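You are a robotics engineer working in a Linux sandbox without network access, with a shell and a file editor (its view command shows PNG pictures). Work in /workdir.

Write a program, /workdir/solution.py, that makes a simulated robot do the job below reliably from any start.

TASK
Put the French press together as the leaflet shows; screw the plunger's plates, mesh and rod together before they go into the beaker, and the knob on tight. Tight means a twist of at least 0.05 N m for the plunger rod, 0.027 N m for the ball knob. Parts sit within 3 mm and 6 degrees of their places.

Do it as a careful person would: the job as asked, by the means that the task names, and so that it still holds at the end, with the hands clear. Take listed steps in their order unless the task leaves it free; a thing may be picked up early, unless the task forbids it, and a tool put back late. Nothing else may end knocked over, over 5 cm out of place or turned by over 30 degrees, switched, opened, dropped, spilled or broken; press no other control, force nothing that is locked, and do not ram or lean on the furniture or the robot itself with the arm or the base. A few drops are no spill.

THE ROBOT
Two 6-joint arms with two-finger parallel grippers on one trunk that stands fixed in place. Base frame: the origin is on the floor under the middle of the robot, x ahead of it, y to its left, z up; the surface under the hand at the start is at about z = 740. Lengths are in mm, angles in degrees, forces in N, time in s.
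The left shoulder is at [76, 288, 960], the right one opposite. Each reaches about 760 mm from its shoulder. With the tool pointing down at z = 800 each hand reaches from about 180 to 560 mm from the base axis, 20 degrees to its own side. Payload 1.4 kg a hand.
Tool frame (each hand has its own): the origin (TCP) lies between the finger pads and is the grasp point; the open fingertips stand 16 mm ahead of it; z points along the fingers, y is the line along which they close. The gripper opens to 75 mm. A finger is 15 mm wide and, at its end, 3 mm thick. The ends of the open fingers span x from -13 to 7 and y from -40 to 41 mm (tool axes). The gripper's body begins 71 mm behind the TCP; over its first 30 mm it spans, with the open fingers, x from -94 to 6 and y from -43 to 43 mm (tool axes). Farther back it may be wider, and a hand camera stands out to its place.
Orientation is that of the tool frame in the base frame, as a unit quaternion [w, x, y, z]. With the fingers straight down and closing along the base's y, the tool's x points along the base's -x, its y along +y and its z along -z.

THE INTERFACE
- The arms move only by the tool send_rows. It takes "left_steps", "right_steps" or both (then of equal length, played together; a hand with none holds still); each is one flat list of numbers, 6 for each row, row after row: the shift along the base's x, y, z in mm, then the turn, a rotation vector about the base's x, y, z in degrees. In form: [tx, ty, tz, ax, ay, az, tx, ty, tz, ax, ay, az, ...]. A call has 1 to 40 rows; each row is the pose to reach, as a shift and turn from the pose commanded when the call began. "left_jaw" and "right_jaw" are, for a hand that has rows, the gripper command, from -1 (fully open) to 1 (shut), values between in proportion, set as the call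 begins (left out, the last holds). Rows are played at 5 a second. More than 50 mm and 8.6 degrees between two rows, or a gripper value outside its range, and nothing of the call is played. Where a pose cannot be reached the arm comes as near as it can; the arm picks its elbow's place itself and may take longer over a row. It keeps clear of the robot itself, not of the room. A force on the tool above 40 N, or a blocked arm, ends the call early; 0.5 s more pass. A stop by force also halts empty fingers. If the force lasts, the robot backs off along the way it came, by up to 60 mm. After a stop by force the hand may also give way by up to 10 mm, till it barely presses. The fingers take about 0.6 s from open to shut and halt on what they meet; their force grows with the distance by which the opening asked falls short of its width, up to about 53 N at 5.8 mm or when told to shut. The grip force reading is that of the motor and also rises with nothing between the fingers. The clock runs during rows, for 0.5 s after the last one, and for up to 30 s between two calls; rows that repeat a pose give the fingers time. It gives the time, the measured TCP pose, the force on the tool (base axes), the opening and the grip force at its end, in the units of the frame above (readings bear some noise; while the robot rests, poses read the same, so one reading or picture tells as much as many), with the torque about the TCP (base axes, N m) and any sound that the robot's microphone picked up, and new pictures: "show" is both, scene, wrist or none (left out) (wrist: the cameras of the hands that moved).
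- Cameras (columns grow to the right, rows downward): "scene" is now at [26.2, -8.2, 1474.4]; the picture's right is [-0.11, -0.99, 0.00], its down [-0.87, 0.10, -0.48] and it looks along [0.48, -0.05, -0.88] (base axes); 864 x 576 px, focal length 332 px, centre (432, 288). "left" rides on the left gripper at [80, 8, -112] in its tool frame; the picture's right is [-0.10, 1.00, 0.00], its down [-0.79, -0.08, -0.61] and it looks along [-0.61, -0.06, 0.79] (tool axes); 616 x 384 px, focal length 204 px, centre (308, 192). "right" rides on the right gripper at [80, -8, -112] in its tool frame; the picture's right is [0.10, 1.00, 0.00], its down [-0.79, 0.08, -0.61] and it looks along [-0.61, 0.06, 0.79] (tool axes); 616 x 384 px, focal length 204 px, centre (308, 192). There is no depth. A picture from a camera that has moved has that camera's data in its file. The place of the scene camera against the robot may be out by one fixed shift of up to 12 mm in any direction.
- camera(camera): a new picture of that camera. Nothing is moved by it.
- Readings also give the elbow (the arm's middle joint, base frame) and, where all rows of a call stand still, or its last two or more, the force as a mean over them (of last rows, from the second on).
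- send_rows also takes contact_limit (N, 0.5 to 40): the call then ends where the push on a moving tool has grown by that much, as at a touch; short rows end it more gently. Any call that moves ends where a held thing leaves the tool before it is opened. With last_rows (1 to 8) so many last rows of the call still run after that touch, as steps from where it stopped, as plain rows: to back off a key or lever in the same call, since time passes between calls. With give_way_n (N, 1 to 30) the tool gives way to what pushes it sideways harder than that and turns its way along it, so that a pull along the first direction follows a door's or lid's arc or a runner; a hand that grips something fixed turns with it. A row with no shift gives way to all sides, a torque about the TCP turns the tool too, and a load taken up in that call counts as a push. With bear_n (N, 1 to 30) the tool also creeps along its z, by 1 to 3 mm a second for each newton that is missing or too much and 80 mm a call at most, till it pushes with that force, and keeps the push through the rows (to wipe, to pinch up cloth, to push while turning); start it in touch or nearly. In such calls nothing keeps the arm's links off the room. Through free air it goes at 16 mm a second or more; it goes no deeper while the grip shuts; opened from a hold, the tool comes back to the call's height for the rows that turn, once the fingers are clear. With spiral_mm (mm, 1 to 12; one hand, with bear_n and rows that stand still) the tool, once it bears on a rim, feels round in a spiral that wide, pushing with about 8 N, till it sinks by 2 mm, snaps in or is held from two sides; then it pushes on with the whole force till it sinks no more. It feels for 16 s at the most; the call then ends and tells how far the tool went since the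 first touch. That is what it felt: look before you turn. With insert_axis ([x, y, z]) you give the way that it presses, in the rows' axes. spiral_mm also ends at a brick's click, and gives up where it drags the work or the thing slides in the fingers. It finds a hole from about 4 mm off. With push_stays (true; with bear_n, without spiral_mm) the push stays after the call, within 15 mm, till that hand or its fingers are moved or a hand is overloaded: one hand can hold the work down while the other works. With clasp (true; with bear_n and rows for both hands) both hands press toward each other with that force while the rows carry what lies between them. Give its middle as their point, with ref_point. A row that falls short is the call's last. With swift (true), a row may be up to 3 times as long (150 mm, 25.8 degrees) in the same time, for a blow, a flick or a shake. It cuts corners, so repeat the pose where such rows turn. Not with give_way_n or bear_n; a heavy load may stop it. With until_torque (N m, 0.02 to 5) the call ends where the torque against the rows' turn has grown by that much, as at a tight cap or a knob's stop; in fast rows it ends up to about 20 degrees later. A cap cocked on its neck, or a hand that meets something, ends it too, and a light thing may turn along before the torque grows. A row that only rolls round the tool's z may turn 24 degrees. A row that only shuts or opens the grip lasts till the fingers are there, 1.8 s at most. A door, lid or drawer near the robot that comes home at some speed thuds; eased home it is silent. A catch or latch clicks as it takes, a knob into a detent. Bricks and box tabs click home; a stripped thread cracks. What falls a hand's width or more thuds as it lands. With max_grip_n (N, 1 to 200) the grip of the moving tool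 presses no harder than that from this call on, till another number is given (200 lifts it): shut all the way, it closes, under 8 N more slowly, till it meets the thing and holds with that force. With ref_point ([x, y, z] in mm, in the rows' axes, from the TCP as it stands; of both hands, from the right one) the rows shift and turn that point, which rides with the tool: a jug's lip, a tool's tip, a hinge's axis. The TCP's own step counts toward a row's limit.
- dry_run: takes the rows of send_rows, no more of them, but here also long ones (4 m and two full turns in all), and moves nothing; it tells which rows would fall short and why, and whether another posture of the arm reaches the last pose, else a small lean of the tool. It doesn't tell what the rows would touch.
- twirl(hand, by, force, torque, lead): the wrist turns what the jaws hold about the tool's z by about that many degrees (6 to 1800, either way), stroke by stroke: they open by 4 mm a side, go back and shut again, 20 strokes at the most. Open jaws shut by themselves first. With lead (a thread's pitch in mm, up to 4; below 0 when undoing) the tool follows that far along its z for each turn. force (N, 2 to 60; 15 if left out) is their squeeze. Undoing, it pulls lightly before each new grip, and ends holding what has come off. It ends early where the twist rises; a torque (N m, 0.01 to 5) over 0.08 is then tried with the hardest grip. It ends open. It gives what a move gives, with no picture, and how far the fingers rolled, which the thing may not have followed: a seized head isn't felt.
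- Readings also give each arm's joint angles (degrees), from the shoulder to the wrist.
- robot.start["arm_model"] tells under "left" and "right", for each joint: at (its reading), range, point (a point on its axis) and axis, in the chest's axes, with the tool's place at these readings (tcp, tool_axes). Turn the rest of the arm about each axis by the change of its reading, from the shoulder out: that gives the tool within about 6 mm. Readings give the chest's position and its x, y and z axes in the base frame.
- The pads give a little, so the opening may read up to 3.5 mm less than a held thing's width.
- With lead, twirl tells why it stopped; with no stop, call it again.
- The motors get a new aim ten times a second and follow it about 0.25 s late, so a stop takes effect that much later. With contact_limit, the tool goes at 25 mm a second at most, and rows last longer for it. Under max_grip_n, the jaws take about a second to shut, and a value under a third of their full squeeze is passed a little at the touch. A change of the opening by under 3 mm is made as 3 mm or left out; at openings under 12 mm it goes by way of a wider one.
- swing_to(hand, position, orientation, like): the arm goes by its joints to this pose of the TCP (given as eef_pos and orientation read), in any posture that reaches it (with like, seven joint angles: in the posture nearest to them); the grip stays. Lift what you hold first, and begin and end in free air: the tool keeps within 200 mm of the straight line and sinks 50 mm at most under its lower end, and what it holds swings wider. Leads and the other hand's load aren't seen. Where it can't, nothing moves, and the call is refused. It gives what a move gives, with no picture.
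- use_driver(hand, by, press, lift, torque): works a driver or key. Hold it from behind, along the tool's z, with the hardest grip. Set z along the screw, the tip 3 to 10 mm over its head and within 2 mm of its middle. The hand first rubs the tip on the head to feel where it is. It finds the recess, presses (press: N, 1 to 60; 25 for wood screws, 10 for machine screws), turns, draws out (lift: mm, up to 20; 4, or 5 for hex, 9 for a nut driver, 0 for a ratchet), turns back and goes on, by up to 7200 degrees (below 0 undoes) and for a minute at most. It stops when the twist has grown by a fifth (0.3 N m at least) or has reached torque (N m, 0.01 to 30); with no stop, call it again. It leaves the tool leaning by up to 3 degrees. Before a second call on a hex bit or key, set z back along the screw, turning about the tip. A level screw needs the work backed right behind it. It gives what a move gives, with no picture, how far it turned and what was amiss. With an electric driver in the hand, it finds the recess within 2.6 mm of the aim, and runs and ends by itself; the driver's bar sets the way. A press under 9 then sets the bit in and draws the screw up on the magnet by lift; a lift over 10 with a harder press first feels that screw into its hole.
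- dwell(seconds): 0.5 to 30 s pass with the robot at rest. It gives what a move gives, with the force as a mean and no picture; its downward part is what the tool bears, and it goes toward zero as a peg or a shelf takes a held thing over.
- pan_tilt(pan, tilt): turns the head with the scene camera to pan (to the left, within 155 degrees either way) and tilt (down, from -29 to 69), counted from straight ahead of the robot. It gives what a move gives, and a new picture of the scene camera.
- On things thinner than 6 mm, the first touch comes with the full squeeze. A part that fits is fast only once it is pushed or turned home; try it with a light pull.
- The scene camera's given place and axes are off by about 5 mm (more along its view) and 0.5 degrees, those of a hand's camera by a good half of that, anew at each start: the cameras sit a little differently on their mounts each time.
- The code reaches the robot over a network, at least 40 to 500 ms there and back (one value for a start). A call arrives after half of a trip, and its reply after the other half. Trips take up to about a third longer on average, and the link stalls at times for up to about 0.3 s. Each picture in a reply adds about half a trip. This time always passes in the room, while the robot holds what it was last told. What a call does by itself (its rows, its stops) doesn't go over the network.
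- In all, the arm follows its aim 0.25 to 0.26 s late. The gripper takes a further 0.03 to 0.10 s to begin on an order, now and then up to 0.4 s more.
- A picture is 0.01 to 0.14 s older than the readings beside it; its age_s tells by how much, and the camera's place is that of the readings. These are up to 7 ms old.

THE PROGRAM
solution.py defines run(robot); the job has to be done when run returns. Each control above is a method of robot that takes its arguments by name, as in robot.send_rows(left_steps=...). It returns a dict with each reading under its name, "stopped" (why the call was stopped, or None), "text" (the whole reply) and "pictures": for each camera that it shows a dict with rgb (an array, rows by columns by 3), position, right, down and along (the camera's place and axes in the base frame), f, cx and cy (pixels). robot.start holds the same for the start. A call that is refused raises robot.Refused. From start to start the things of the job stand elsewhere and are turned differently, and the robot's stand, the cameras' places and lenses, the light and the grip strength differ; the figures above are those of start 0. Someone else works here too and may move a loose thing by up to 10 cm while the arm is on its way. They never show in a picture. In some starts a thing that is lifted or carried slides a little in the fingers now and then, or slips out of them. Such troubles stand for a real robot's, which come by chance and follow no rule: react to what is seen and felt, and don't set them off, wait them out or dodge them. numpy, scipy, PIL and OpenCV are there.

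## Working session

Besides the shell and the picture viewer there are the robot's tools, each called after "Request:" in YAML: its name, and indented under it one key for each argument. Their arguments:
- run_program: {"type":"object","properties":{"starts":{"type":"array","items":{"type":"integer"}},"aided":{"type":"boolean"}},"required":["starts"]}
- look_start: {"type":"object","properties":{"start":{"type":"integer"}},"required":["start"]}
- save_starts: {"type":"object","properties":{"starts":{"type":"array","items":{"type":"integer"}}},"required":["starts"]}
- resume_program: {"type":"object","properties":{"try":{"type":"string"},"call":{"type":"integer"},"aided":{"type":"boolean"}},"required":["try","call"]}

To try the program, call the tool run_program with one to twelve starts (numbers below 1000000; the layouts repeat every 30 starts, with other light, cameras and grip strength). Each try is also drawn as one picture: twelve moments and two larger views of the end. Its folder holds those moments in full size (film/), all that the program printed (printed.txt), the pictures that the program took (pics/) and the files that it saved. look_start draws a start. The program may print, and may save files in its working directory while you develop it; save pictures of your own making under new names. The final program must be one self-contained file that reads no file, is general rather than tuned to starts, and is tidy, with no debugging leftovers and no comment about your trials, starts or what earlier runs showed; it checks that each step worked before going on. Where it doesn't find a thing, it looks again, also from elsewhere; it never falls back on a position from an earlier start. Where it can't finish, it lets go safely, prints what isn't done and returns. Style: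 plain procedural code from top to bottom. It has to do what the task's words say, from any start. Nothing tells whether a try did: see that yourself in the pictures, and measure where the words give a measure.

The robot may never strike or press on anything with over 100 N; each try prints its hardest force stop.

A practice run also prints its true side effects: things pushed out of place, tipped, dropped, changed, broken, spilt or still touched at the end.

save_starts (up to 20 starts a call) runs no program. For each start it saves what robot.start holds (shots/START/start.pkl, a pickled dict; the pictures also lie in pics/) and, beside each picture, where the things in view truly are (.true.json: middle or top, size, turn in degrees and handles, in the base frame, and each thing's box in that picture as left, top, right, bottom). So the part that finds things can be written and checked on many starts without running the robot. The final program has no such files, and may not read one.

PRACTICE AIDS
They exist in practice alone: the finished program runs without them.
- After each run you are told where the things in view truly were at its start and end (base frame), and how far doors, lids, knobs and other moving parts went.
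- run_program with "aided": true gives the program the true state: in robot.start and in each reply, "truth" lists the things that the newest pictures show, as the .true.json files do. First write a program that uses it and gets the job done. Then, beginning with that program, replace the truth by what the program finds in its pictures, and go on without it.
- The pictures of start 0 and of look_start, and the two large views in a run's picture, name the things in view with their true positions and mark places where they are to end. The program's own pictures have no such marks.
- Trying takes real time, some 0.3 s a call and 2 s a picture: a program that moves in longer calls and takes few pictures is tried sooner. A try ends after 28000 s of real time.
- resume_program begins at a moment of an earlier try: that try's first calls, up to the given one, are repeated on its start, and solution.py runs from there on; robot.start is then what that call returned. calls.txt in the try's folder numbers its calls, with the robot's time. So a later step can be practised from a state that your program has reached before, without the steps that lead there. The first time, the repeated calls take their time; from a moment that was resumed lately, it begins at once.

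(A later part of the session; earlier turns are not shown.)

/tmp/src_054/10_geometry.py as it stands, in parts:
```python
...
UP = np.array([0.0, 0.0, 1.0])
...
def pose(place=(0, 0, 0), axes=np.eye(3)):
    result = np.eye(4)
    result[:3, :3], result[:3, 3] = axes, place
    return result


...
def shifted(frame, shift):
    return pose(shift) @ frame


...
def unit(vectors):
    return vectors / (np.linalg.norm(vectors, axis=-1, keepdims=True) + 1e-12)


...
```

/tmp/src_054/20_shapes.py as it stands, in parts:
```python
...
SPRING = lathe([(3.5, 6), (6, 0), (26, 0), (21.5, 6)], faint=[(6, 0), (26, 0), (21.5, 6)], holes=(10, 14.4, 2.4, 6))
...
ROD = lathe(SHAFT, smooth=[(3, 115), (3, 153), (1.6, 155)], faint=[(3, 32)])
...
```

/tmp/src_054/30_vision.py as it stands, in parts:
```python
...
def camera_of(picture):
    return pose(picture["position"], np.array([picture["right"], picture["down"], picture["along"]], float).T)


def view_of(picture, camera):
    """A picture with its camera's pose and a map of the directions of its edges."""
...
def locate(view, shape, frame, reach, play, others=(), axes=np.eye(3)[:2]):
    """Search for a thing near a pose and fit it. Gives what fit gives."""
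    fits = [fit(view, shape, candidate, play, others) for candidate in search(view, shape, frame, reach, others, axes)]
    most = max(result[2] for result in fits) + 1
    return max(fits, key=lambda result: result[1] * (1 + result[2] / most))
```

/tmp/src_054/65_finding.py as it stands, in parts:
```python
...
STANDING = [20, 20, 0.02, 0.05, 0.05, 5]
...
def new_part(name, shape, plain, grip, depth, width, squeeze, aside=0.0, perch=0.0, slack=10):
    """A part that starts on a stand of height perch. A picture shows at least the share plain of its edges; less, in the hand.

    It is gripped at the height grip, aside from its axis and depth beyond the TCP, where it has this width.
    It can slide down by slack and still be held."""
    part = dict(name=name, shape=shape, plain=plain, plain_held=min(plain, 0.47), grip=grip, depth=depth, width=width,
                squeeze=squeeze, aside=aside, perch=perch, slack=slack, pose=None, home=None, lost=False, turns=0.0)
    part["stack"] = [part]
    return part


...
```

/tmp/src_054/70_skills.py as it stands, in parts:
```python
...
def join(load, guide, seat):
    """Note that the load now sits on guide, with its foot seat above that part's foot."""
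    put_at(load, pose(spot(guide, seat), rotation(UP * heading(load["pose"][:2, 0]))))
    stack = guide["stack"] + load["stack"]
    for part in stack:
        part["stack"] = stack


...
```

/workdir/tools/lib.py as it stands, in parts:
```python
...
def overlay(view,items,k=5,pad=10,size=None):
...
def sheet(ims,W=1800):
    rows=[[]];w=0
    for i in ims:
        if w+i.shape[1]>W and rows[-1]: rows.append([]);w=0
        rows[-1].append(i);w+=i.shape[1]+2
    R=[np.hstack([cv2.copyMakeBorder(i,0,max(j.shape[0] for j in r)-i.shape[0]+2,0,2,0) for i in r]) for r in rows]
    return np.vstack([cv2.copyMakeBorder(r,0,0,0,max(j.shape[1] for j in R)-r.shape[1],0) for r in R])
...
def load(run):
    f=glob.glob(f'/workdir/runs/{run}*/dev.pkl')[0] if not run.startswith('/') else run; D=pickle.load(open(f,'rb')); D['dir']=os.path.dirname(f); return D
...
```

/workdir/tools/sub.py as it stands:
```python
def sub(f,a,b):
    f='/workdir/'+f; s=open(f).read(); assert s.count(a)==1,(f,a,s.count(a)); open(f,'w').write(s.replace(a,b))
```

View /tmp/m.png

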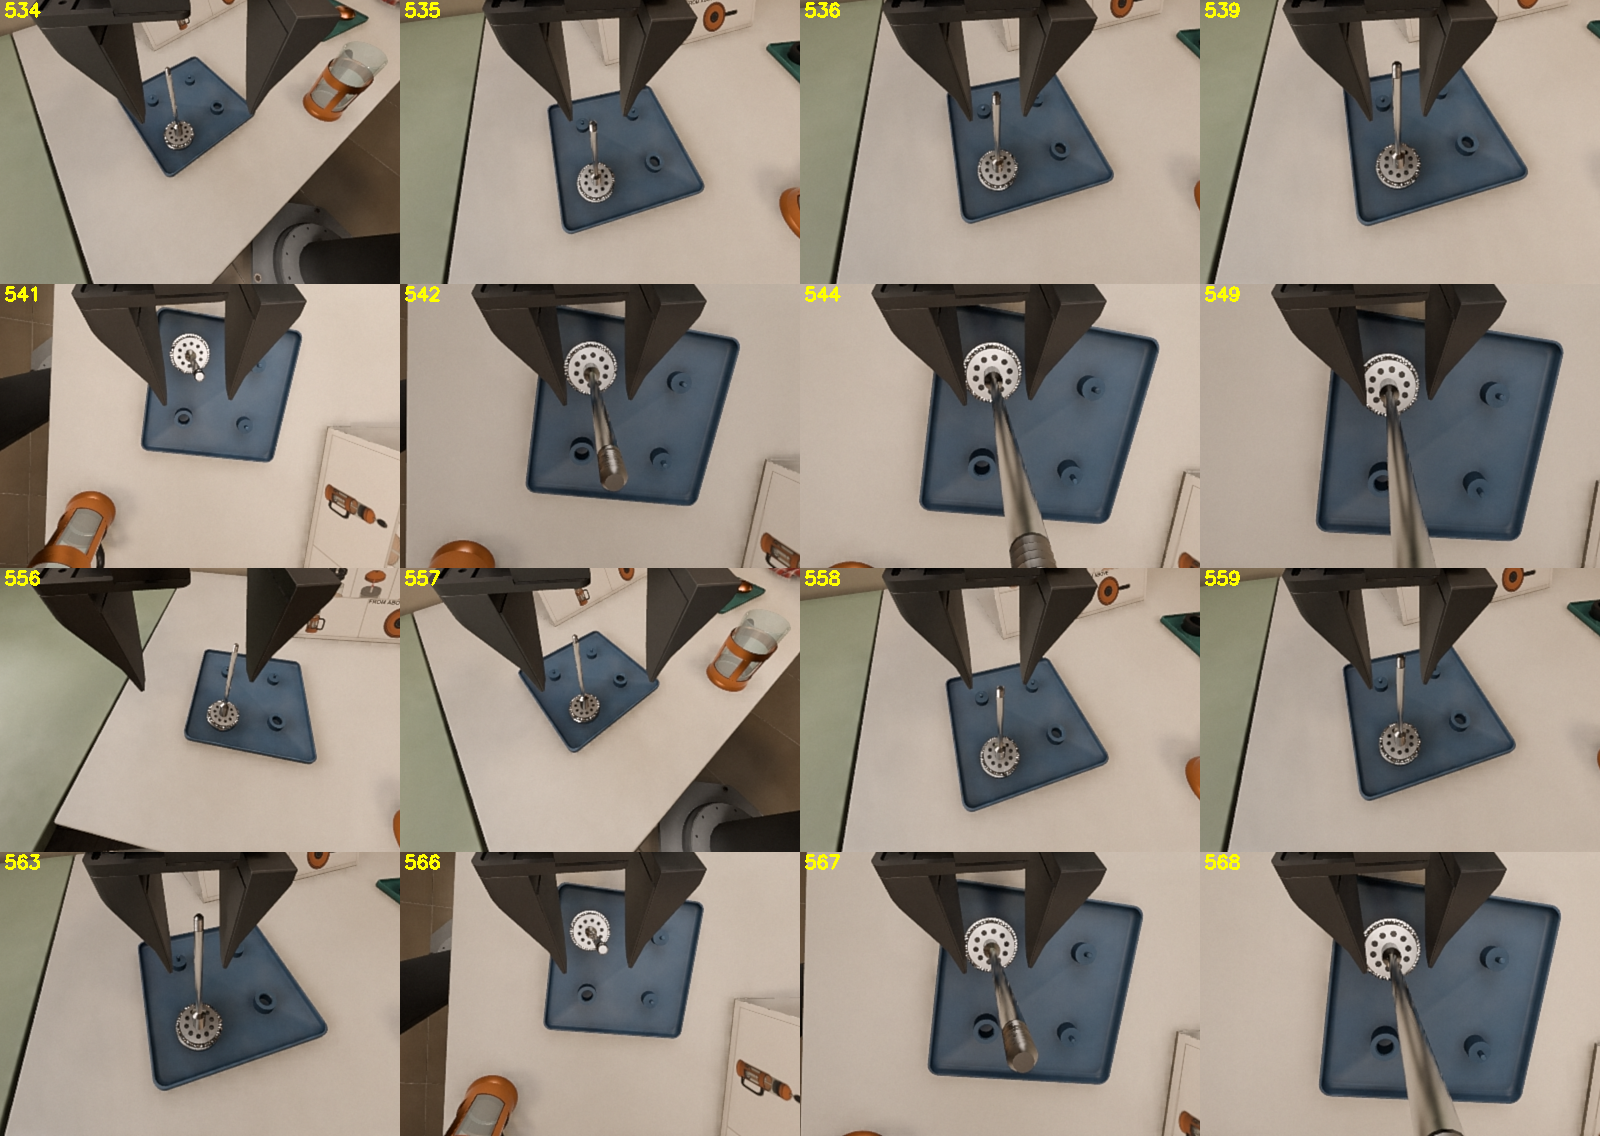

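```bash
cd /workdir && cat > /tmp/q.py <<'E'
exec(open('/workdir/tools/lib.py').read())
import json
P='/workdir/runs/055_start289/pics/'; ims=[]
for n in (536,539,542,544,549,563,567,568):
    j=json.load(open(P+f'{n}_left.json')); j['rgb']=cv2.imread(P+f'{n}_left.png')[...,::-1].copy()
    if n==536: print(j.keys())
    v=view_of(j,camera_of(j)); best=None
    for z in range(748,768,2):
        f0=pose([449,237,z]); fr,m,c=locate(v,SPRING,f0,22,STANDING)
        hid=[(ROD,fr@pose(UP*6))]
        fr,m,c=locate(v,SPRING,fr,3,[20,20,3,3,3,5],hid)
        if best is None or m>best[1]: best=(fr,m,c,hid)
    fr=best[0]; 
    hid=[(ROD,fr@pose(UP*6))]
    off=[locate(v,SPRING,shifted(fr,unit((fr-v['camera'])[:3,3])*d),3,STANDING,hid)[1] for d in (-8,-5,-3,0,3,5,8)]
    print(n,fr[:3,3],'best %.2f'%best[1],best[2],'by depth error',np.round(off,2))
    ims.append(overlay(v,[(SPRING,fr,hid)],size=380))
cv2.imwrite('/tmp/m.png',sheet(ims,1600))
E
python3 /tmp/q.py; sed -n '/^def hand_view/,/^def /p' src/*.py; ls runs/055_start289/pics | grep _left.png | tail -62 | tr '\n' ' ' | sed 's/_left.png//g'
```

```text
dict_keys(['position', 'right', 'down', 'along', 'f', 'cx', 'cy', 'age_s', 'rgb'])
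536 [468.7  240.85 758.95] best 0.99 66 by depth error [0.98 0.98 0.98 0.99 0.98 0.95 0.9 ]
539 [462.38 240.73 765.24] best 0.99 66 by depth error [0.84 0.96 0.98 0.98 0.98 0.98 0.98]
542 [446.03 243.92 753.57] best 0.97 71 by depth error [0.86 0.93 0.95 0.94 0.84 0.8  0.65]
544 [442.63 243.39 759.32] best 0.96 69 by depth error [0.56 0.67 0.81 0.92 0.96 0.93 0.82]
549 [441.04 239.84 756.85] best 0.95 69 by depth error [0.65 0.73 0.87 0.95 0.96 0.88 0.73]
563 [460.58 235.63 765.37] best 0.99 67 by depth error [0.86 0.96 0.99 0.99 0.99 0.99 0.96]
567 [443.96 240.59 755.94] best 0.97 70 by depth error [0.78 0.91 0.96 0.97 0.94 0.88 0.79]
568 [440.81 239.35 757.93] best 0.98 70 by depth error [0.58 0.76 0.84 0.97 0.98 0.92 0.79]
def hand_view(arm, picture):
    """A hand camera's picture, with the true pose of the camera and the places of the fingers in it."""
    joints = solve(arm, camera_of(picture) @ inverse(arm["given_mount"]), arm["joints"], chain)[0]
    view = place_view(arm, dict(view_of(picture, None), picture=picture, joints=joints, opening=arm["opening"]))

    def covered(corners):
        mask = np.zeros(view["open"].shape, np.uint8)
        cv2.fillConvexPoly(mask, cv2.convexHull(project(view, carry(view["tool"], corners)).round().astype(np.int32)), 1)
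        return cv2.dilate(mask, np.ones((5, 5), np.uint8)) > 0

    view["open"] = ~covered(PALM_CORNERS)
    view["fingers"] = {side: covered((FINGER_CORNERS + [0, arm["opening"] / 2, 0]) * [1, side, 1]) for side in (-1, 1)}
    return view


def fit_mount(arm, picture):
321 322 324 325 327 331 339 345 350 355 358 372 377 380 385 388 397 399 404 408 410 420 421 428 434 441 449 457 464 471 477 484 491 497 507 508 509 516 517 518 519 521 523 525 526 533 534 535 536 539 541 542 544 549 556 557 558 559 563 566 567 568 
```

View /tmp/m.png

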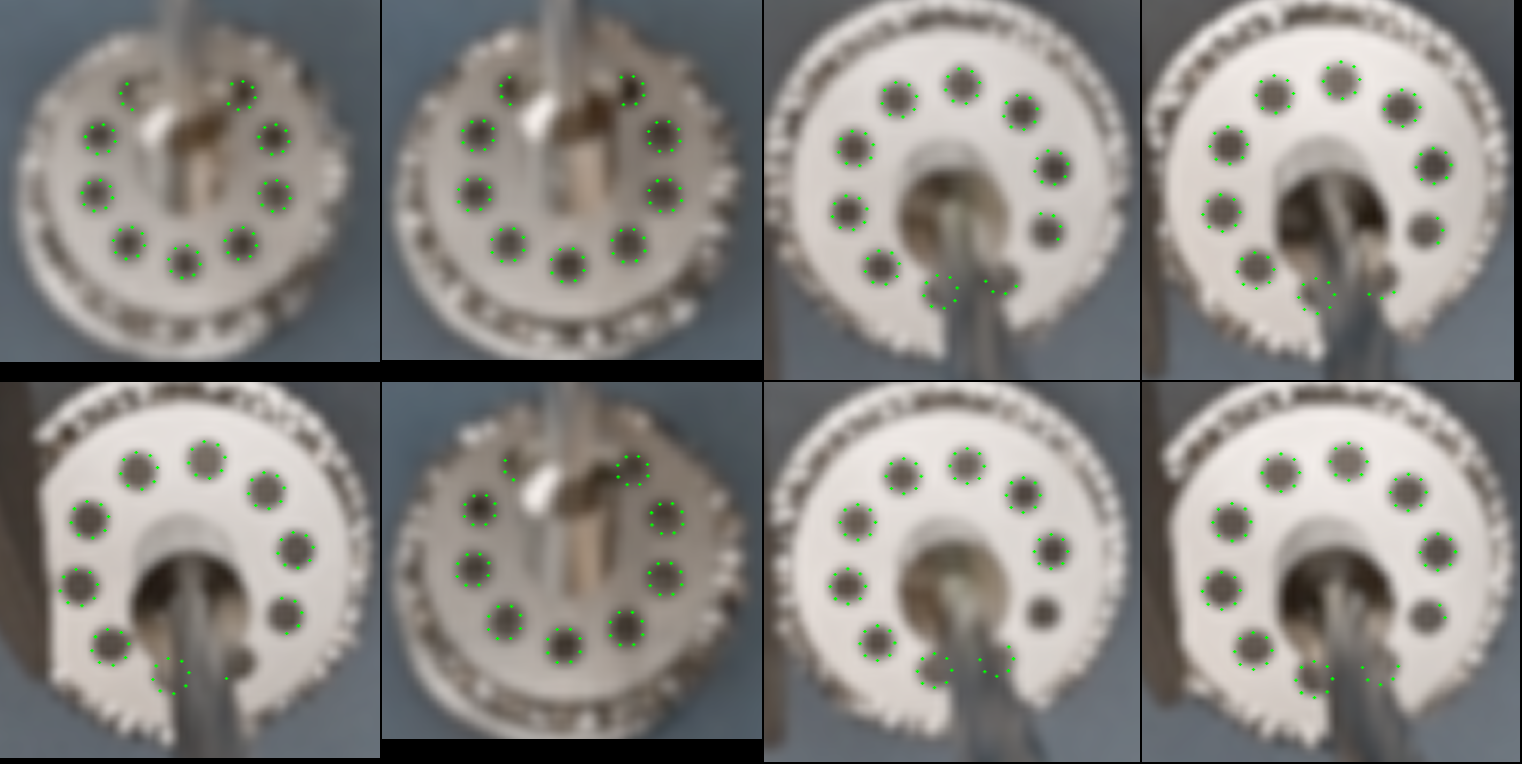

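```bash
cd /workdir && cat > /tmp/e.py <<'E'
exec(open('tools/sub.py').read())
import glob
for f in glob.glob('src/*.py'):
    s=open(f).read(); open(f,'w').write(s.replace('plain_held','faint_match'))
for f in glob.glob('src/*.py'):
    s=open(f).read(); open(f,'w').write(s.replace('faint_match','less_plain'))
sub('src/65_finding.py','''    """A part that starts on a stand of height perch. A picture shows at least the share plain of its edges; less, in the hand.

    It is gripped at the height grip, aside from its axis and depth beyond the TCP, where it has this width.
''','''    """A part that starts on a stand of height perch.

    A picture shows at least the share plain of its edges; less_plain once it is held or built in.
    It is gripped at the height grip, aside from its axis and depth beyond the TCP, where it has this width.
''')
sub('src/70_skills.py','''    stack = guide["stack"] + load["stack"]
''','''    load["plain"] = load["less_plain"]
    stack = guide["stack"] + load["stack"]
''')
E
python3 /tmp/e.py && python3 tools/build.py && python3 tools/names.py | grep -v unused; awk 'length>128' solution.py; diff /tmp/solution_054.py solution.py; cp solution.py /tmp/solution_056.py
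```

```text
786c786
<     """A part that starts on a stand of height perch. A picture shows at least the share plain of its edges; less, in the hand.
---
>     """A part that starts on a stand of height perch.
787a788
>     A picture shows at least the share plain of its edges; less_plain once it is held or built in.
790c791
<     part = dict(name=name, shape=shape, plain=plain, plain_held=min(plain, 0.47), grip=grip, depth=depth, width=width,
---
>     part = dict(name=name, shape=shape, plain=plain, less_plain=min(plain, 0.47), grip=grip, depth=depth, width=width,
853c854
<     if match > part["plain_held"]:
---
>     if match > part["less_plain"]:
856c857
<     return match > part["plain_held"]
---
>     return match > part["less_plain"]
887c888
<     if match < part["plain_held"] + 0.2 and shape is not ROD:
---
>     if match < part["less_plain"] + 0.2 and shape is not ROD:
897c898
<             if better > max(match + gain, part["plain_held"] + least):
---
>             if better > max(match + gain, part["less_plain"] + least):
1022c1023
<     if may_lean and (find_askew(job, part, views, centre, 1.3 * reach, max(score, part["plain_held"]) + 0.1) or score):
---
>     if may_lean and (find_askew(job, part, views, centre, 1.3 * reach, max(score, part["less_plain"]) + 0.1) or score):
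1256a1258
>     load["plain"] = load["less_plain"]
```

Request:
run_program:
  starts: [273,276,280,283,285,288,292,298,300,311,316,319]
  aided: false

```text
start 273: the program ran to its end; ended at 1388 s after 621 calls; force stops 0; side effects: none; picture: runs/056_start273/film.png
truly, at the start (base frame, mm): copper frame middle [407.0, -31.0, 789.0], turned 70.0 degrees; glass beaker middle [486.0, -291.0, 806.0], turned -93.0 degrees; bottom plate middle [355.0, 290.0, 759.0], turned -90.0 degrees; mesh disc middle [445.0, 290.0, 757.0], turned -90.0 degrees; spring plate middle [445.0, 200.0, 759.0], turned -90.0 degrees; strainer collar middle [492.0, -195.0, 756.0], turned -93.0 degrees; copper lid middle [390.0, -285.0, 757.0], turned -93.0 degrees; plunger rod middle [355.0, 200.0, 821.0], turned -90.0 degrees; ball knob middle [396.0, -190.0, 757.0], turned -93.0 degrees; teal tray middle [441.0, -240.0, 747.0], turned -93.0 degrees; blue tray middle [400.0, 245.0, 752.0], turned -90.0 degrees
truly, at the end (base frame, mm): copper frame middle [307.0, -3.0, 789.0], turned 70.0 degrees; glass beaker middle [299.0, -23.0, 812.0], turned -52.0 degrees; bottom plate middle [299.0, -25.0, 769.0], turned -97.0 degrees; mesh disc middle [298.0, -24.0, 765.0], turned -112.0 degrees; spring plate middle [299.0, -24.0, 769.0], turned -55.0 degrees; strainer collar middle [299.0, -24.0, 871.0], turned -54.0 degrees; copper lid middle [299.0, -25.0, 890.0], turned -23.0 degrees; plunger rod middle [299.0, -25.0, 849.0], turned -104.0 degrees; ball knob middle [299.0, -25.0, 930.0], turned -156.0 degrees; red napkin middle [361.0, -576.0, 756.0], its own corners [[326.0, -549.0, 741.0], [373.0, -497.0, 752.0], [459.0, -544.0, 766.0], [299.0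, -671.0, 741.0]], 32% lying open; blue tray middle [400.0, 246.0, 752.0], turned -90.0 degrees; teal tray middle [441.0, -240.0, 747.0], turned -93.0 degrees
The French press is together.

start 276: the program ran to its end; ended at 1306 s after 660 calls; force stops 0; side effects: none; picture: runs/056_start276/film.png
truly, at the start (base frame, mm): copper frame middle [488.0, -72.0, 789.0], turned 160.0 degrees; glass beaker middle [497.0, -309.0, 806.0], turned -96.0 degrees; bottom plate middle [420.0, 292.0, 759.0], turned -91.0 degrees; mesh disc middle [510.0, 290.0, 757.0], turned -91.0 degrees; spring plate middle [508.0, 200.0, 759.0], turned -91.0 degrees; strainer collar middle [507.0, -213.0, 756.0], turned -96.0 degrees; copper lid middle [402.0, -299.0, 757.0], turned -96.0 degrees; plunger rod middle [418.0, 202.0, 821.0], turned -91.0 degrees; ball knob middle [411.0, -204.0, 757.0], turned -96.0 degrees; teal tray middle [454.0, -256.0, 747.0], turned -96.0 degrees; blue tray middle [464.0, 246.0, 752.0], turned -91.0 degrees
truly, at the end (base frame, mm): copper frame middle [284.0, -32.0, 789.0], turned -178.0 degrees; glass beaker middle [304.0, -32.0, 812.0], turned -55.0 degrees; mesh disc middle [305.0, -32.0, 765.0], turned -90.0 degrees; spring plate middle [304.0, -33.0, 769.0], turned -19.0 degrees; strainer collar middle [304.0, -32.0, 871.0], turned -62.0 degrees; copper lid middle [304.0, -32.0, 890.0], turned -52.0 degrees; plunger rod middle [304.0, -33.0, 849.0], turned -87.0 degrees; ball knob middle [304.0, -33.0, 930.0], turned -157.0 degrees; red napkin middle [411.0, -576.0, 756.0], its own corners [[376.0, -549.0, 741.0], [423.0, -497.0, 752.0], [509.0, -544.0, 766.0], [349.0, -671.0, 741.0]], 32% lying open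; teal tray middle [454.0, -256.0, 747.0], turned -96.0 degrees; blue tray middle [460.0, 246.0, 752.0], turned -91.0 degrees
The French press is together.

start 280: the program ran to its end; ended at 1190 s after 607 calls; force stops 0; side effects: none; picture: runs/056_start280/film.png
truly, at the start (base frame, mm): copper frame middle [477.0, -21.0, 789.0], turned 158.0 degrees; glass beaker middle [505.0, -283.0, 806.0], turned -87.0 degrees; bottom plate middle [392.0, 286.0, 759.0], turned -87.0 degrees; mesh disc middle [482.0, 291.0, 757.0], turned -87.0 degrees; spring plate middle [488.0, 202.0, 759.0], turned -87.0 degrees; strainer collar middle [500.0, -187.0, 756.0], turned -87.0 degrees; copper lid middle [410.0, -289.0, 757.0], turned -87.0 degrees; plunger rod middle [398.0, 196.0, 821.0], turned -87.0 degrees; ball knob middle [404.0, -193.0, 757.0], turned -87.0 degrees; blue tray middle [440.0, 244.0, 752.0], turned -87.0 degrees; teal tray middle [455.0, -238.0, 747.0], turned -87.0 degrees
truly, at the end (base frame, mm): copper frame middle [284.0, -24.0, 789.0], turned 160.0 degrees; glass beaker middle [303.0, -32.0, 812.0], turned -47.0 degrees; mesh disc middle [302.0, -33.0, 765.0], turned -53.0 degrees; spring plate middle [302.0, -33.0, 769.0], turned -13.0 degrees; strainer collar middle [303.0, -33.0, 871.0], turned -60.0 degrees; copper lid middle [302.0, -33.0, 890.0], turned -44.0 degrees; plunger rod middle [302.0, -33.0, 849.0], turned -62.0 degrees; ball knob middle [302.0, -33.0, 930.0], turned -153.0 degrees; red napkin middle [411.0, -576.0, 756.0], its own corners [[376.0, -549.0, 741.0], [423.0, -497.0, 752.0], [509.0, -545.0, 766.0], [349.0, -672.0, 741.0]], 32% lying open; blue tray middle [437.0, 244.0, 752.0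], turned -86.0 degrees; teal tray middle [455.0, -238.0, 747.0], turned -87.0 degrees
The French press is together.

start 283: the program ran to its end; ended at 1286 s after 666 calls; force stops 0; side effects: none; picture: runs/056_start283/film.png
truly, at the start (base frame, mm): copper frame middle [494.0, -155.0, 789.0], turned 144.0 degrees; glass beaker middle [530.0, -409.0, 806.0], turned -95.0 degrees; bottom plate middle [440.0, 187.0, 759.0], turned -89.0 degrees; mesh disc middle [530.0, 187.0, 757.0], turned -89.0 degrees; spring plate middle [531.0, 97.0, 759.0], turned -89.0 degrees; strainer collar middle [538.0, -313.0, 756.0], turned -95.0 degrees; copper lid middle [434.0, -401.0, 757.0], turned -95.0 degrees; plunger rod middle [441.0, 97.0, 821.0], turned -89.0 degrees; ball knob middle [442.0, -306.0, 757.0], turned -95.0 degrees; red napkin middle [461.0, -676.0, 756.0], its own corners [[426.0, -649.0, 741.0], [473.0, -597.0, 752.0], [559.0, -644.0, 766.0], [399.0, -771.0, 741.0]], 32% lying open; teal tray middle [486.0, -357.0, 747.0], turned -95.0 degrees; blue tray middle [486.0, 142.0, 752.0], turned -89.0 degrees
truly, at the end (base frame, mm): copper frame middle [321.0, -25.0, 789.0], turned 174.0 degrees; glass beaker middle [342.0, -28.0, 812.0], turned -42.0 degrees; bottom plate middle [342.0, -30.0, 769.0], turned -78.0 degrees; mesh disc middle [342.0, -29.0, 765.0], turned -21.0 degrees; spring plate middle [342.0, -30.0, 769.0], turned -28.0 degrees; strainer collar middle [343.0, -29.0, 871.0], turned -53.0 degrees; copper lid middle [342.0, -30.0, 890.0], turned -40.0 degrees; plunger rod middle [342.0, -30.0, 849.0], turned -86.0 degrees; ball knob middle [342.0, -30.0, 930.0], turned -144.0 degrees; teal tray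 middle [486.0, -357.0, 747.0], turned -95.0 degrees; red napkin middle [461.0, -676.0, 756.0], its own corners [[426.0, -649.0, 741.0], [473.0, -597.0, 752.0], [559.0, -644.0, 766.0], [399.0, -771.0, 741.0]], 32% lying open
The French press is together.

start 285: the program ran to its end; ended at 1387 s after 664 calls; force stops 0; side effects: none; picture: runs/056_start285/film.png
truly, at the start (base frame, mm): copper frame middle [442.0, -36.0, 789.0], turned -109.0 degrees; glass beaker middle [543.0, -341.0, 806.0], turned -92.0 degrees; bottom plate middle [405.0, 240.0, 759.0], turned -90.0 degrees; mesh disc middle [495.0, 240.0, 757.0], turned -90.0 degrees; spring plate middle [495.0, 150.0, 759.0], turned -90.0 degrees; strainer collar middle [547.0, -245.0, 756.0], turned -92.0 degrees; copper lid middle [447.0, -337.0, 757.0], turned -92.0 degrees; plunger rod middle [405.0, 150.0, 821.0], turned -90.0 degrees; ball knob middle [451.0, -241.0, 757.0], turned -92.0 degrees; red napkin middle [411.0, -626.0, 756.0], its own corners [[376.0, -599.0, 741.0], [423.0, -547.0, 752.0], [509.0, -595.0, 766.0], [349.0, -722.0, 741.0]], 32% lying open; blue tray middle [450.0, 195.0, 752.0], turned -90.0 degrees; teal tray middle [497.0, -291.0, 747.0], turned -92.0 degrees
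truly, at the end (base frame, mm): copper frame middle [301.0, -50.0, 789.0], turned -95.0 degrees; glass beaker middle [302.0, -29.0, 812.0], turned -43.0 degrees; bottom plate middle [302.0, -30.0, 769.0], turned -63.0 degrees; mesh disc middle [301.0, -30.0, 765.0], turned -76.0 degrees; spring plate middle [302.0, -30.0, 769.0], turned -4.0 degrees; strainer collar middle [301.0, -29.0, 871.0], turned -52.0 degrees; copper lid middle [302.0, -30.0, 890.0], turned -17.0 degrees; plunger rod middle [302.0, -30.0, 849.0], turned -70.0 degrees; ball knob middle [302.0, -30.0, 930.0], turned -148.0 degrees; red napkin middle [411.0, -626.0, 756.0], its own corners [[376.0, -599.0, 741.0], [423.0, -547.0, 752.0], [509.0, -595.0, 766.0], [349.0, -722.0, 741.0]], 32% lying open; teal tray middle [497.0, -291.0, 747.0], turned -92.0 degrees; blue tray middle [450.0, 195.0, 752.0], turned -90.0 degrees
The French press is together.

start 288: the program ran to its end; ended at 1403 s after 628 calls; force stops 0; side effects: none; picture: runs/056_start288/film.png
truly, at the start (base frame, mm): copper frame middle [521.0, -35.0, 789.0], turned -149.0 degrees; glass beaker middle [491.0, -360.0, 806.0], turned -97.0 degrees; bottom plate middle [405.0, 240.0, 759.0], turned -90.0 degrees; mesh disc middle [495.0, 240.0, 757.0], turned -90.0 degrees; spring plate middle [495.0, 150.0, 759.0], turned -90.0 degrees; strainer collar middle [502.0, -265.0, 756.0], turned -97.0 degrees; copper lid middle [395.0, -349.0, 757.0], turned -97.0 degrees; plunger rod middle [405.0, 150.0, 821.0], turned -90.0 degrees; ball knob middle [406.0, -253.0, 757.0], turned -97.0 degrees; teal tray middle [448.0, -307.0, 747.0], turned -97.0 degrees; blue tray middle [450.0, 195.0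, 752.0], turned -90.0 degrees
truly, at the end (base frame, mm): copper frame middle [288.0, -99.0, 789.0], turned -138.0 degrees; glass beaker middle [304.0, -84.0, 812.0], turned -53.0 degrees; bottom plate middle [304.0, -85.0, 769.0], turned -101.0 degrees; mesh disc middle [303.0, -85.0, 765.0], turned -103.0 degrees; spring plate middle [304.0, -85.0, 769.0], turned -47.0 degrees; strainer collar middle [305.0, -84.0, 871.0], turned -63.0 degrees; copper lid middle [304.0, -85.0, 890.0], turned -51.0 degrees; plunger rod middle [304.0, -85.0, 849.0], turned -108.0 degrees; ball knob middle [304.0, -85.0, 930.0], turned -161.0 degrees; red napkin middle [411.0, -626.0, 756.0], its own corners [[376.0, -599.0, 741.0], [423.0, -547.0, 752.0], [509.0, -594.0, 766.0], [349.0, -721.0, 741.0]], 32% lying open; teal tray middle [448.0, -307.0, 747.0], turned -97.0 degrees; blue tray middle [450.0, 195.0, 752.0], turned -90.0 degrees
The French press is together.

start 292: the program ran to its end; ended at 1257 s after 646 calls; force stops 0; side effects: none; picture: runs/056_start292/film.png
truly, at the start (base frame, mm): copper frame middle [384.0, -141.0, 789.0], turned 159.0 degrees; glass beaker middle [426.0, -401.0, 806.0], turned -83.0 degrees; bottom plate middle [355.0, 190.0, 759.0], turned -90.0 degrees; mesh disc middle [445.0, 190.0, 757.0], turned -90.0 degrees; spring plate middle [445.0, 100.0, 759.0], turned -90.0 degrees; strainer collar middle [414.0, -305.0, 756.0], turned -83.0 degrees; copper lid middle [330.0, -412.0, 757.0], turned -83.0 degrees; plunger rod middle [355.0, 100.0, 821.0], turned -90.0 degrees; ball knob middle [319.0, -317.0, 757.0], turned -83.0 degrees; teal tray middle [372.0, -359.0, 747.0], turned -83.0 degrees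; blue tray middle [400.0, 145.0, 752.0], turned -90.0 degrees
truly, at the end (base frame, mm): copper frame middle [286.0, -21.0, 789.0], turned -172.0 degrees; glass beaker middle [306.0, -18.0, 812.0], turned -23.0 degrees; bottom plate middle [305.0, -18.0, 769.0], turned -79.0 degrees; mesh disc middle [305.0, -19.0, 765.0], turned -8.0 degrees; spring plate middle [305.0, -18.0, 769.0], turned -41.0 degrees; strainer collar middle [305.0, -17.0, 871.0], turned -14.0 degrees; copper lid middle [304.0, -17.0, 890.0], turned 23.0 degrees; plunger rod middle [305.0, -18.0, 849.0], turned -88.0 degrees; ball knob middle [305.0, -18.0, 930.0], turned -122.0 degrees; teal tray middle [372.0, -359.0, 747.0], turned -83.0 degrees; red napkin middle [361.0, -676.0, 756.0], its own corners [[326.0, -649.0, 741.0], [373.0, -597.0, 752.0], [459.0, -645.0, 766.0], [299.0, -772.0, 741.0]], 32% lying open; blue tray middle [400.0, 145.0, 752.0], turned -90.0 degrees
The French press is together.

start 298: the program ran to its end; ended at 1398 s after 697 calls; force stops 0; side effects: none; picture: runs/056_start298/film.png
truly, at the start (base frame, mm): copper frame middle [578.0, -28.0, 789.0], turned -58.0 degrees; glass beaker middle [589.0, -285.0, 806.0], turned -86.0 degrees; bottom plate middle [473.0, 290.0, 759.0], turned -90.0 degrees; mesh disc middle [563.0, 290.0, 757.0], turned -90.0 degrees; spring plate middle [563.0, 200.0, 759.0], turned -90.0 degrees; strainer collar middle [583.0, -189.0, 756.0], turned -86.0 degrees; copper lid middle [493.0, -291.0, 757.0], turned -86.0 degrees; plunger rod middle [473.0, 200.0, 821.0], turned -90.0 degrees; ball knob middle [487.0, -195.0, 757.0], turned -86.0 degrees; red napkin middle [511.0, -576.0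, 756.0], its own corners [[476.0, -549.0, 741.0], [523.0, -497.0, 752.0], [609.0, -545.0, 766.0], [449.0, -672.0, 741.0]], 32% lying open; blue tray middle [518.0, 245.0, 752.0], turned -90.0 degrees
truly, at the end (base frame, mm): copper frame middle [393.0, -48.0, 789.0], turned -61.0 degrees; glass beaker middle [382.0, -29.0, 812.0], turned -54.0 degrees; mesh disc middle [381.0, -29.0, 765.0], turned 5.0 degrees; spring plate middle [381.0, -29.0, 769.0], turned -63.0 degrees; strainer collar middle [381.0, -29.0, 871.0], turned -2.0 degrees; copper lid middle [380.0, -29.0, 890.0], turned -45.0 degrees; plunger rod middle [381.0, -30.0, 849.0], turned -124.0 degrees; ball knob middle [381.0, -30.0, 930.0], turned -165.0 degrees; red napkin middle [511.0, -576.0, 756.0], its own corners [[476.0, -549.0, 741.0], [523.0, -497.0, 752.0], [609.0, -545.0, 766.0], [449.0, -672.0, 741.0]], 32% lying open; blue tray middle [515.0, 244.0, 752.0], turned -90.0 degrees; teal tray middle [538.0, -240.0, 747.0], turned -86.0 degrees
The French press is together.

start 300: the program ran to its end; ended at 1223 s after 628 calls; force stops 0; side effects: none; picture: runs/056_start300/film.png
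truly, at the start (base frame, mm): copper frame middle [453.0, -30.0, 789.0], turned 11.0 degrees; glass beaker middle [469.0, -290.0, 806.0], turned -84.0 degrees; bottom plate middle [331.0, 288.0, 759.0], turned -91.0 degrees; mesh disc middle [420.0, 286.0, 757.0], turned -91.0 degrees; spring plate middle [418.0, 196.0, 759.0], turned -91.0 degrees; strainer collar middle [459.0, -195.0, 756.0], turned -84.0 degrees; copper lid middle [374.0, -300.0, 757.0], turned -84.0 degrees; plunger rod middle [328.0, 198.0, 821.0], turned -91.0 degrees; ball knob middle [363.0, -205.0, 757.0], turned -84.0 degrees; blue tray middle [374.0, 242.0, 752.0], turned -91.0 degrees; teal tray middle [416.0, -247.0, 747.0], turned -84.0 degrees; leaflet middle [709.0, -2.0, 873.0], turned -108.0 degrees
truly, at the end (base frame, mm): copper frame middle [314.0, -23.0, 789.0], turned 16.0 degrees; glass beaker middle [293.0, -29.0, 812.0], turned -40.0 degrees; mesh disc middle [293.0, -30.0, 765.0], turned -176.0 degrees; spring plate middle [293.0, -30.0, 769.0], turned -117.0 degrees; strainer collar middle [293.0, -29.0, 871.0], turned -39.0 degrees; copper lid middle [292.0, -30.0, 890.0], turned 4.0 degrees; plunger rod middle [293.0, -30.0, 849.0], turned -163.0 degrees; ball knob middle [293.0, -30.0, 930.0], turned -139.0 degrees; red napkin middle [361.0, -576.0, 756.0], its own corners [[326.0, -549.0, 741.0], [373.0, -497.0, 752.0], [459.0, -545.0, 766.0], [299.0, -672.0, 741.0]], 32% lying open; blue tray middle [373.0, 243.0, 752.0], turned -92.0 degrees; teal tray middle [416.0, -247.0, 747.0], turned -84.0 degrees
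The French press is together.

start 311: the program ran to its end; ended at 1315 s after 688 calls; force stops 0; side effects: none; picture: runs/056_start311/film.png
truly, at the start (base frame, mm): copper frame middle [606.0, -9.0, 789.0], turned -118.0 degrees; glass beaker middle [598.0, -303.0, 806.0], turned -90.0 degrees; bottom plate middle [492.0, 288.0, 759.0], turned -88.0 degrees; mesh disc middle [582.0, 291.0, 757.0], turned -88.0 degrees; spring plate middle [585.0, 201.0, 759.0], turned -88.0 degrees; strainer collar middle [598.0, -207.0, 756.0], turned -90.0 degrees; copper lid middle [502.0, -303.0, 757.0], turned -90.0 degrees; plunger rod middle [495.0, 198.0, 821.0], turned -88.0 degrees; ball knob middle [502.0, -207.0, 757.0], turned -90.0 degrees; red napkin middle [511.0, -576.0, 756.0], its own corners [[476.0, -549.0, 741.0], [523.0, -497.0, 752.0], [609.0, -545.0, 766.0], [449.0, -672.0, 741.0]], 32% lying open; teal tray middle [550.0, -255.0, 747.0], turned -90.0 degrees; blue tray middle [538.0, 245.0, 752.0], turned -88.0 degrees
truly, at the end (base frame, mm): copper frame middle [378.0, -25.0, 789.0], turned -148.0 degrees; glass beaker middle [396.0, -15.0, 812.0], turned -58.0 degrees; bottom plate middle [394.0, -15.0, 769.0], turned -87.0 degrees; mesh disc middle [395.0, -15.0, 765.0], turned -14.0 degrees; spring plate middle [395.0, -15.0, 769.0], turned -19.0 degrees; strainer collar middle [395.0, -15.0, 871.0], turned -55.0 degrees; copper lid middle [394.0, -14.0, 890.0], turned -22.0 degrees; plunger rod middle [394.0, -15.0, 849.0], turned -97.0 degrees; ball knob middle [394.0, -15.0, 930.0], turned -156.0 degrees; red napkin middle [511.0, -576.0, 756.0], its own corners [[476.0, -549.0, 741.0], [523.0, -497.0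, 752.0], [609.0, -545.0, 766.0], [449.0, -672.0, 741.0]], 32% lying open; teal tray middle [550.0, -255.0, 747.0], turned -90.0 degrees; blue tray middle [537.0, 245.0, 752.0], turned -88.0 degrees
The French press is together.

start 316: the program ran to its end; ended at 1269 s after 661 calls; force stops 0; side effects: none; picture: runs/056_start316/film.png
truly, at the start (base frame, mm): copper frame middle [568.0, 74.0, 789.0], turned 113.0 degrees; glass beaker middle [569.0, -238.0, 806.0], turned -92.0 degrees; bottom plate middle [475.0, 342.0, 759.0], turned -92.0 degrees; mesh disc middle [565.0, 339.0, 757.0], turned -92.0 degrees; spring plate middle [562.0, 249.0, 759.0], turned -92.0 degrees; strainer collar middle [572.0, -143.0, 756.0], turned -92.0 degrees; copper lid middle [473.0, -235.0, 757.0], turned -92.0 degrees; plunger rod middle [472.0, 252.0, 821.0], turned -92.0 degrees; ball knob middle [476.0, -140.0, 757.0], turned -92.0 degrees; red napkin middle [461.0, -526.0, 756.0], its own corners [[426.0, -499.0, 741.0], [473.0, -447.0, 752.0], [559.0, -495.0, 766.0], [399.0, -622.0, 741.0]], 32% lying open; blue tray middle [519.0, 295.0, 752.0], turned -92.0 degrees; teal tray middle [522.0, -189.0, 747.0], turned -92.0 degrees
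truly, at the end (base frame, mm): copper frame middle [332.0, 0.0, 789.0], turned 98.0 degrees; glass beaker middle [335.0, -21.0, 812.0], turned -59.0 degrees; mesh disc middle [335.0, -21.0, 765.0], turned -31.0 degrees; spring plate middle [335.0, -21.0, 769.0], turned -37.0 degrees; strainer collar middle [336.0, -21.0, 871.0], turned -67.0 degrees; copper lid middle [336.0, -21.0, 890.0], turned -50.0 degrees; plunger rod middle [335.0, -21.0, 849.0], turned -117.0 degrees; ball knob middle [335.0, -21.0, 930.0], turned -168.0 degrees; red napkin middle [461.0, -526.0, 756.0], its own corners [[426.0, -499.0, 741.0], [473.0, -447.0, 752.0], [559.0, -495.0, 766.0], [399.0, -622.0, 741.0]], 32% lying open; blue tray middle [518.0, 296.0, 752.0], turned -92.0 degrees; teal tray middle [522.0, -189.0, 747.0], turned -92.0 degrees
The French press is together.

start 319: the program ran to its end; ended at 1260 s after 662 calls; force stops 0; side effects: none; picture: runs/056_start319/film.png
truly, at the start (base frame, mm): copper frame middle [510.0, -84.0, 789.0], turned -75.0 degrees; glass beaker middle [575.0, -362.0, 806.0], turned -97.0 degrees; bottom plate middle [455.0, 240.0, 759.0], turned -90.0 degrees; mesh disc middle [545.0, 240.0, 757.0], turned -90.0 degrees; spring plate middle [545.0, 150.0, 759.0], turned -90.0 degrees; strainer collar middle [587.0, -267.0, 756.0], turned -97.0 degrees; copper lid middle [479.0, -350.0, 757.0], turned -97.0 degrees; plunger rod middle [455.0, 150.0, 821.0], turned -90.0 degrees; ball knob middle [491.0, -254.0, 757.0], turned -97.0 degrees; red napkin middle [461.0, -626.0, 756.0], its own corners [[426.0, -599.0, 741.0], [473.0, -547.0, 752.0], [559.0, -595.0, 766.0], [399.0, -722.0, 741.0]], 32% lying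 open; blue tray middle [500.0, 195.0, 752.0], turned -90.0 degrees; teal tray middle [533.0, -308.0, 747.0], turned -97.0 degrees
truly, at the end (base frame, mm): copper frame middle [343.0, -48.0, 789.0], turned -63.0 degrees; glass beaker middle [333.0, -29.0, 812.0], turned -51.0 degrees; mesh disc middle [334.0, -30.0, 765.0], turned -129.0 degrees; spring plate middle [332.0, -30.0, 769.0], turned -58.0 degrees; strainer collar middle [334.0, -28.0, 871.0], turned -64.0 degrees; copper lid middle [333.0, -29.0, 890.0], turned -51.0 degrees; plunger rod middle [333.0, -30.0, 849.0], turned -123.0 degrees; ball knob middle [333.0, -30.0, 930.0], turned -163.0 degrees; red napkin middle [461.0, -626.0, 756.0], its own corners [[426.0, -599.0, 741.0], [473.0, -547.0, 752.0], [559.0, -595.0, 766.0], [399.0, -722.0, 741.0]], 32% lying open; teal tray middle [533.0, -308.0, 747.0], turned -97.0 degrees; blue tray middle [500.0, 195.0, 752.0], turned -90.0 degrees
The French press is together.
```

```bash
cd /workdir && cmp solution.py /tmp/solution_056.py && echo same; python3 -c "import ast;ast.parse(open('solution.py').read());print('ok')"; wc -l solution.py; ls runs | tail -14; grep -n -i -E "truth|debug|trial|open\(|pickle" solution.py | head
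```

```text
same
ok
1647 solution.py
055_start287
055_start289
056_start273
056_start276
056_start280
056_start283
056_start285
056_start288
056_start292
056_start298
056_start300
056_start311
056_start316
056_start319
```

View /workdir/runs/056_start319/film.png

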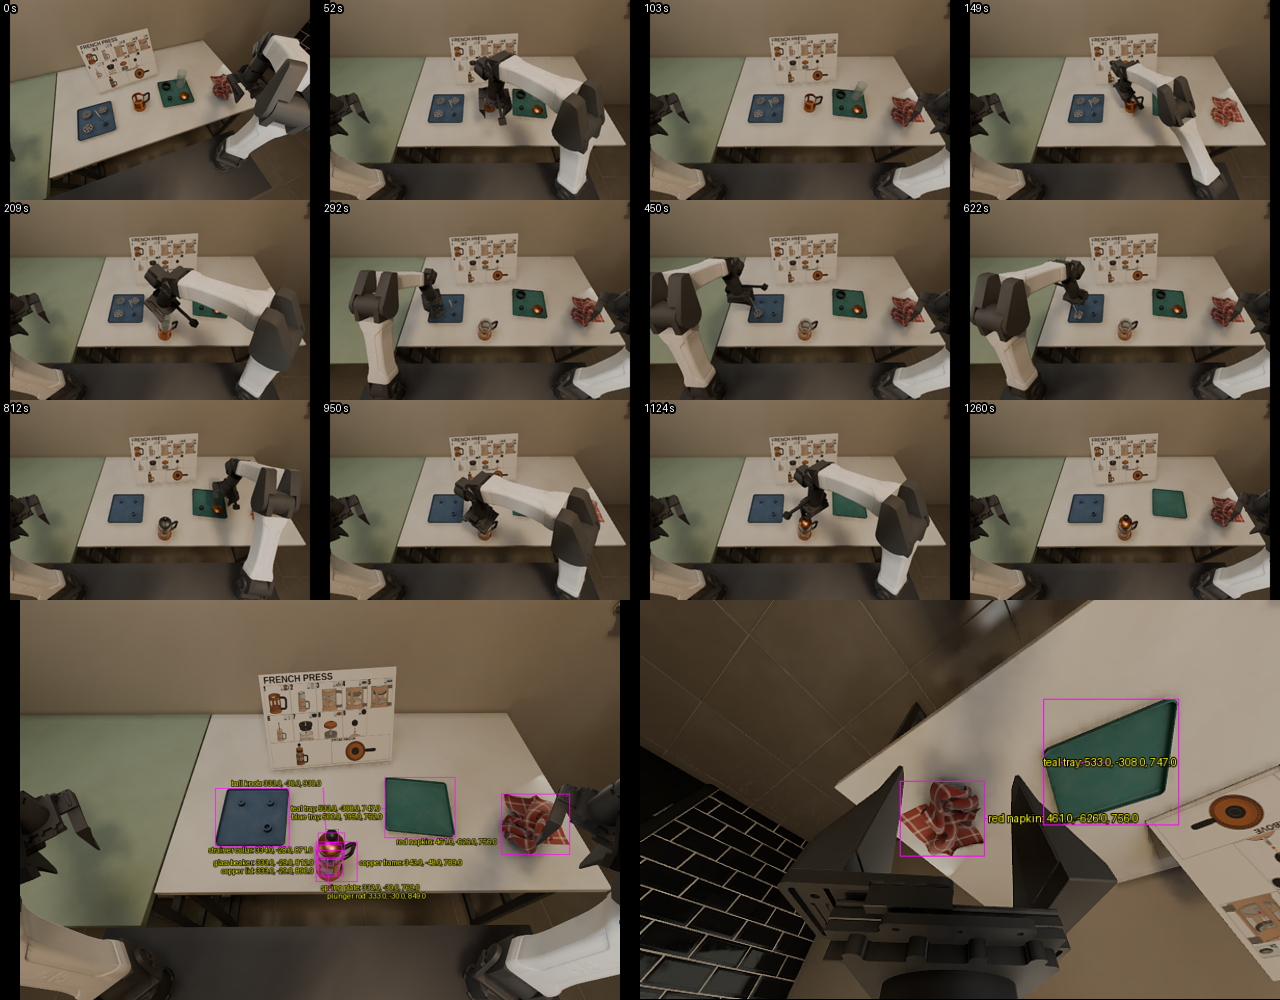

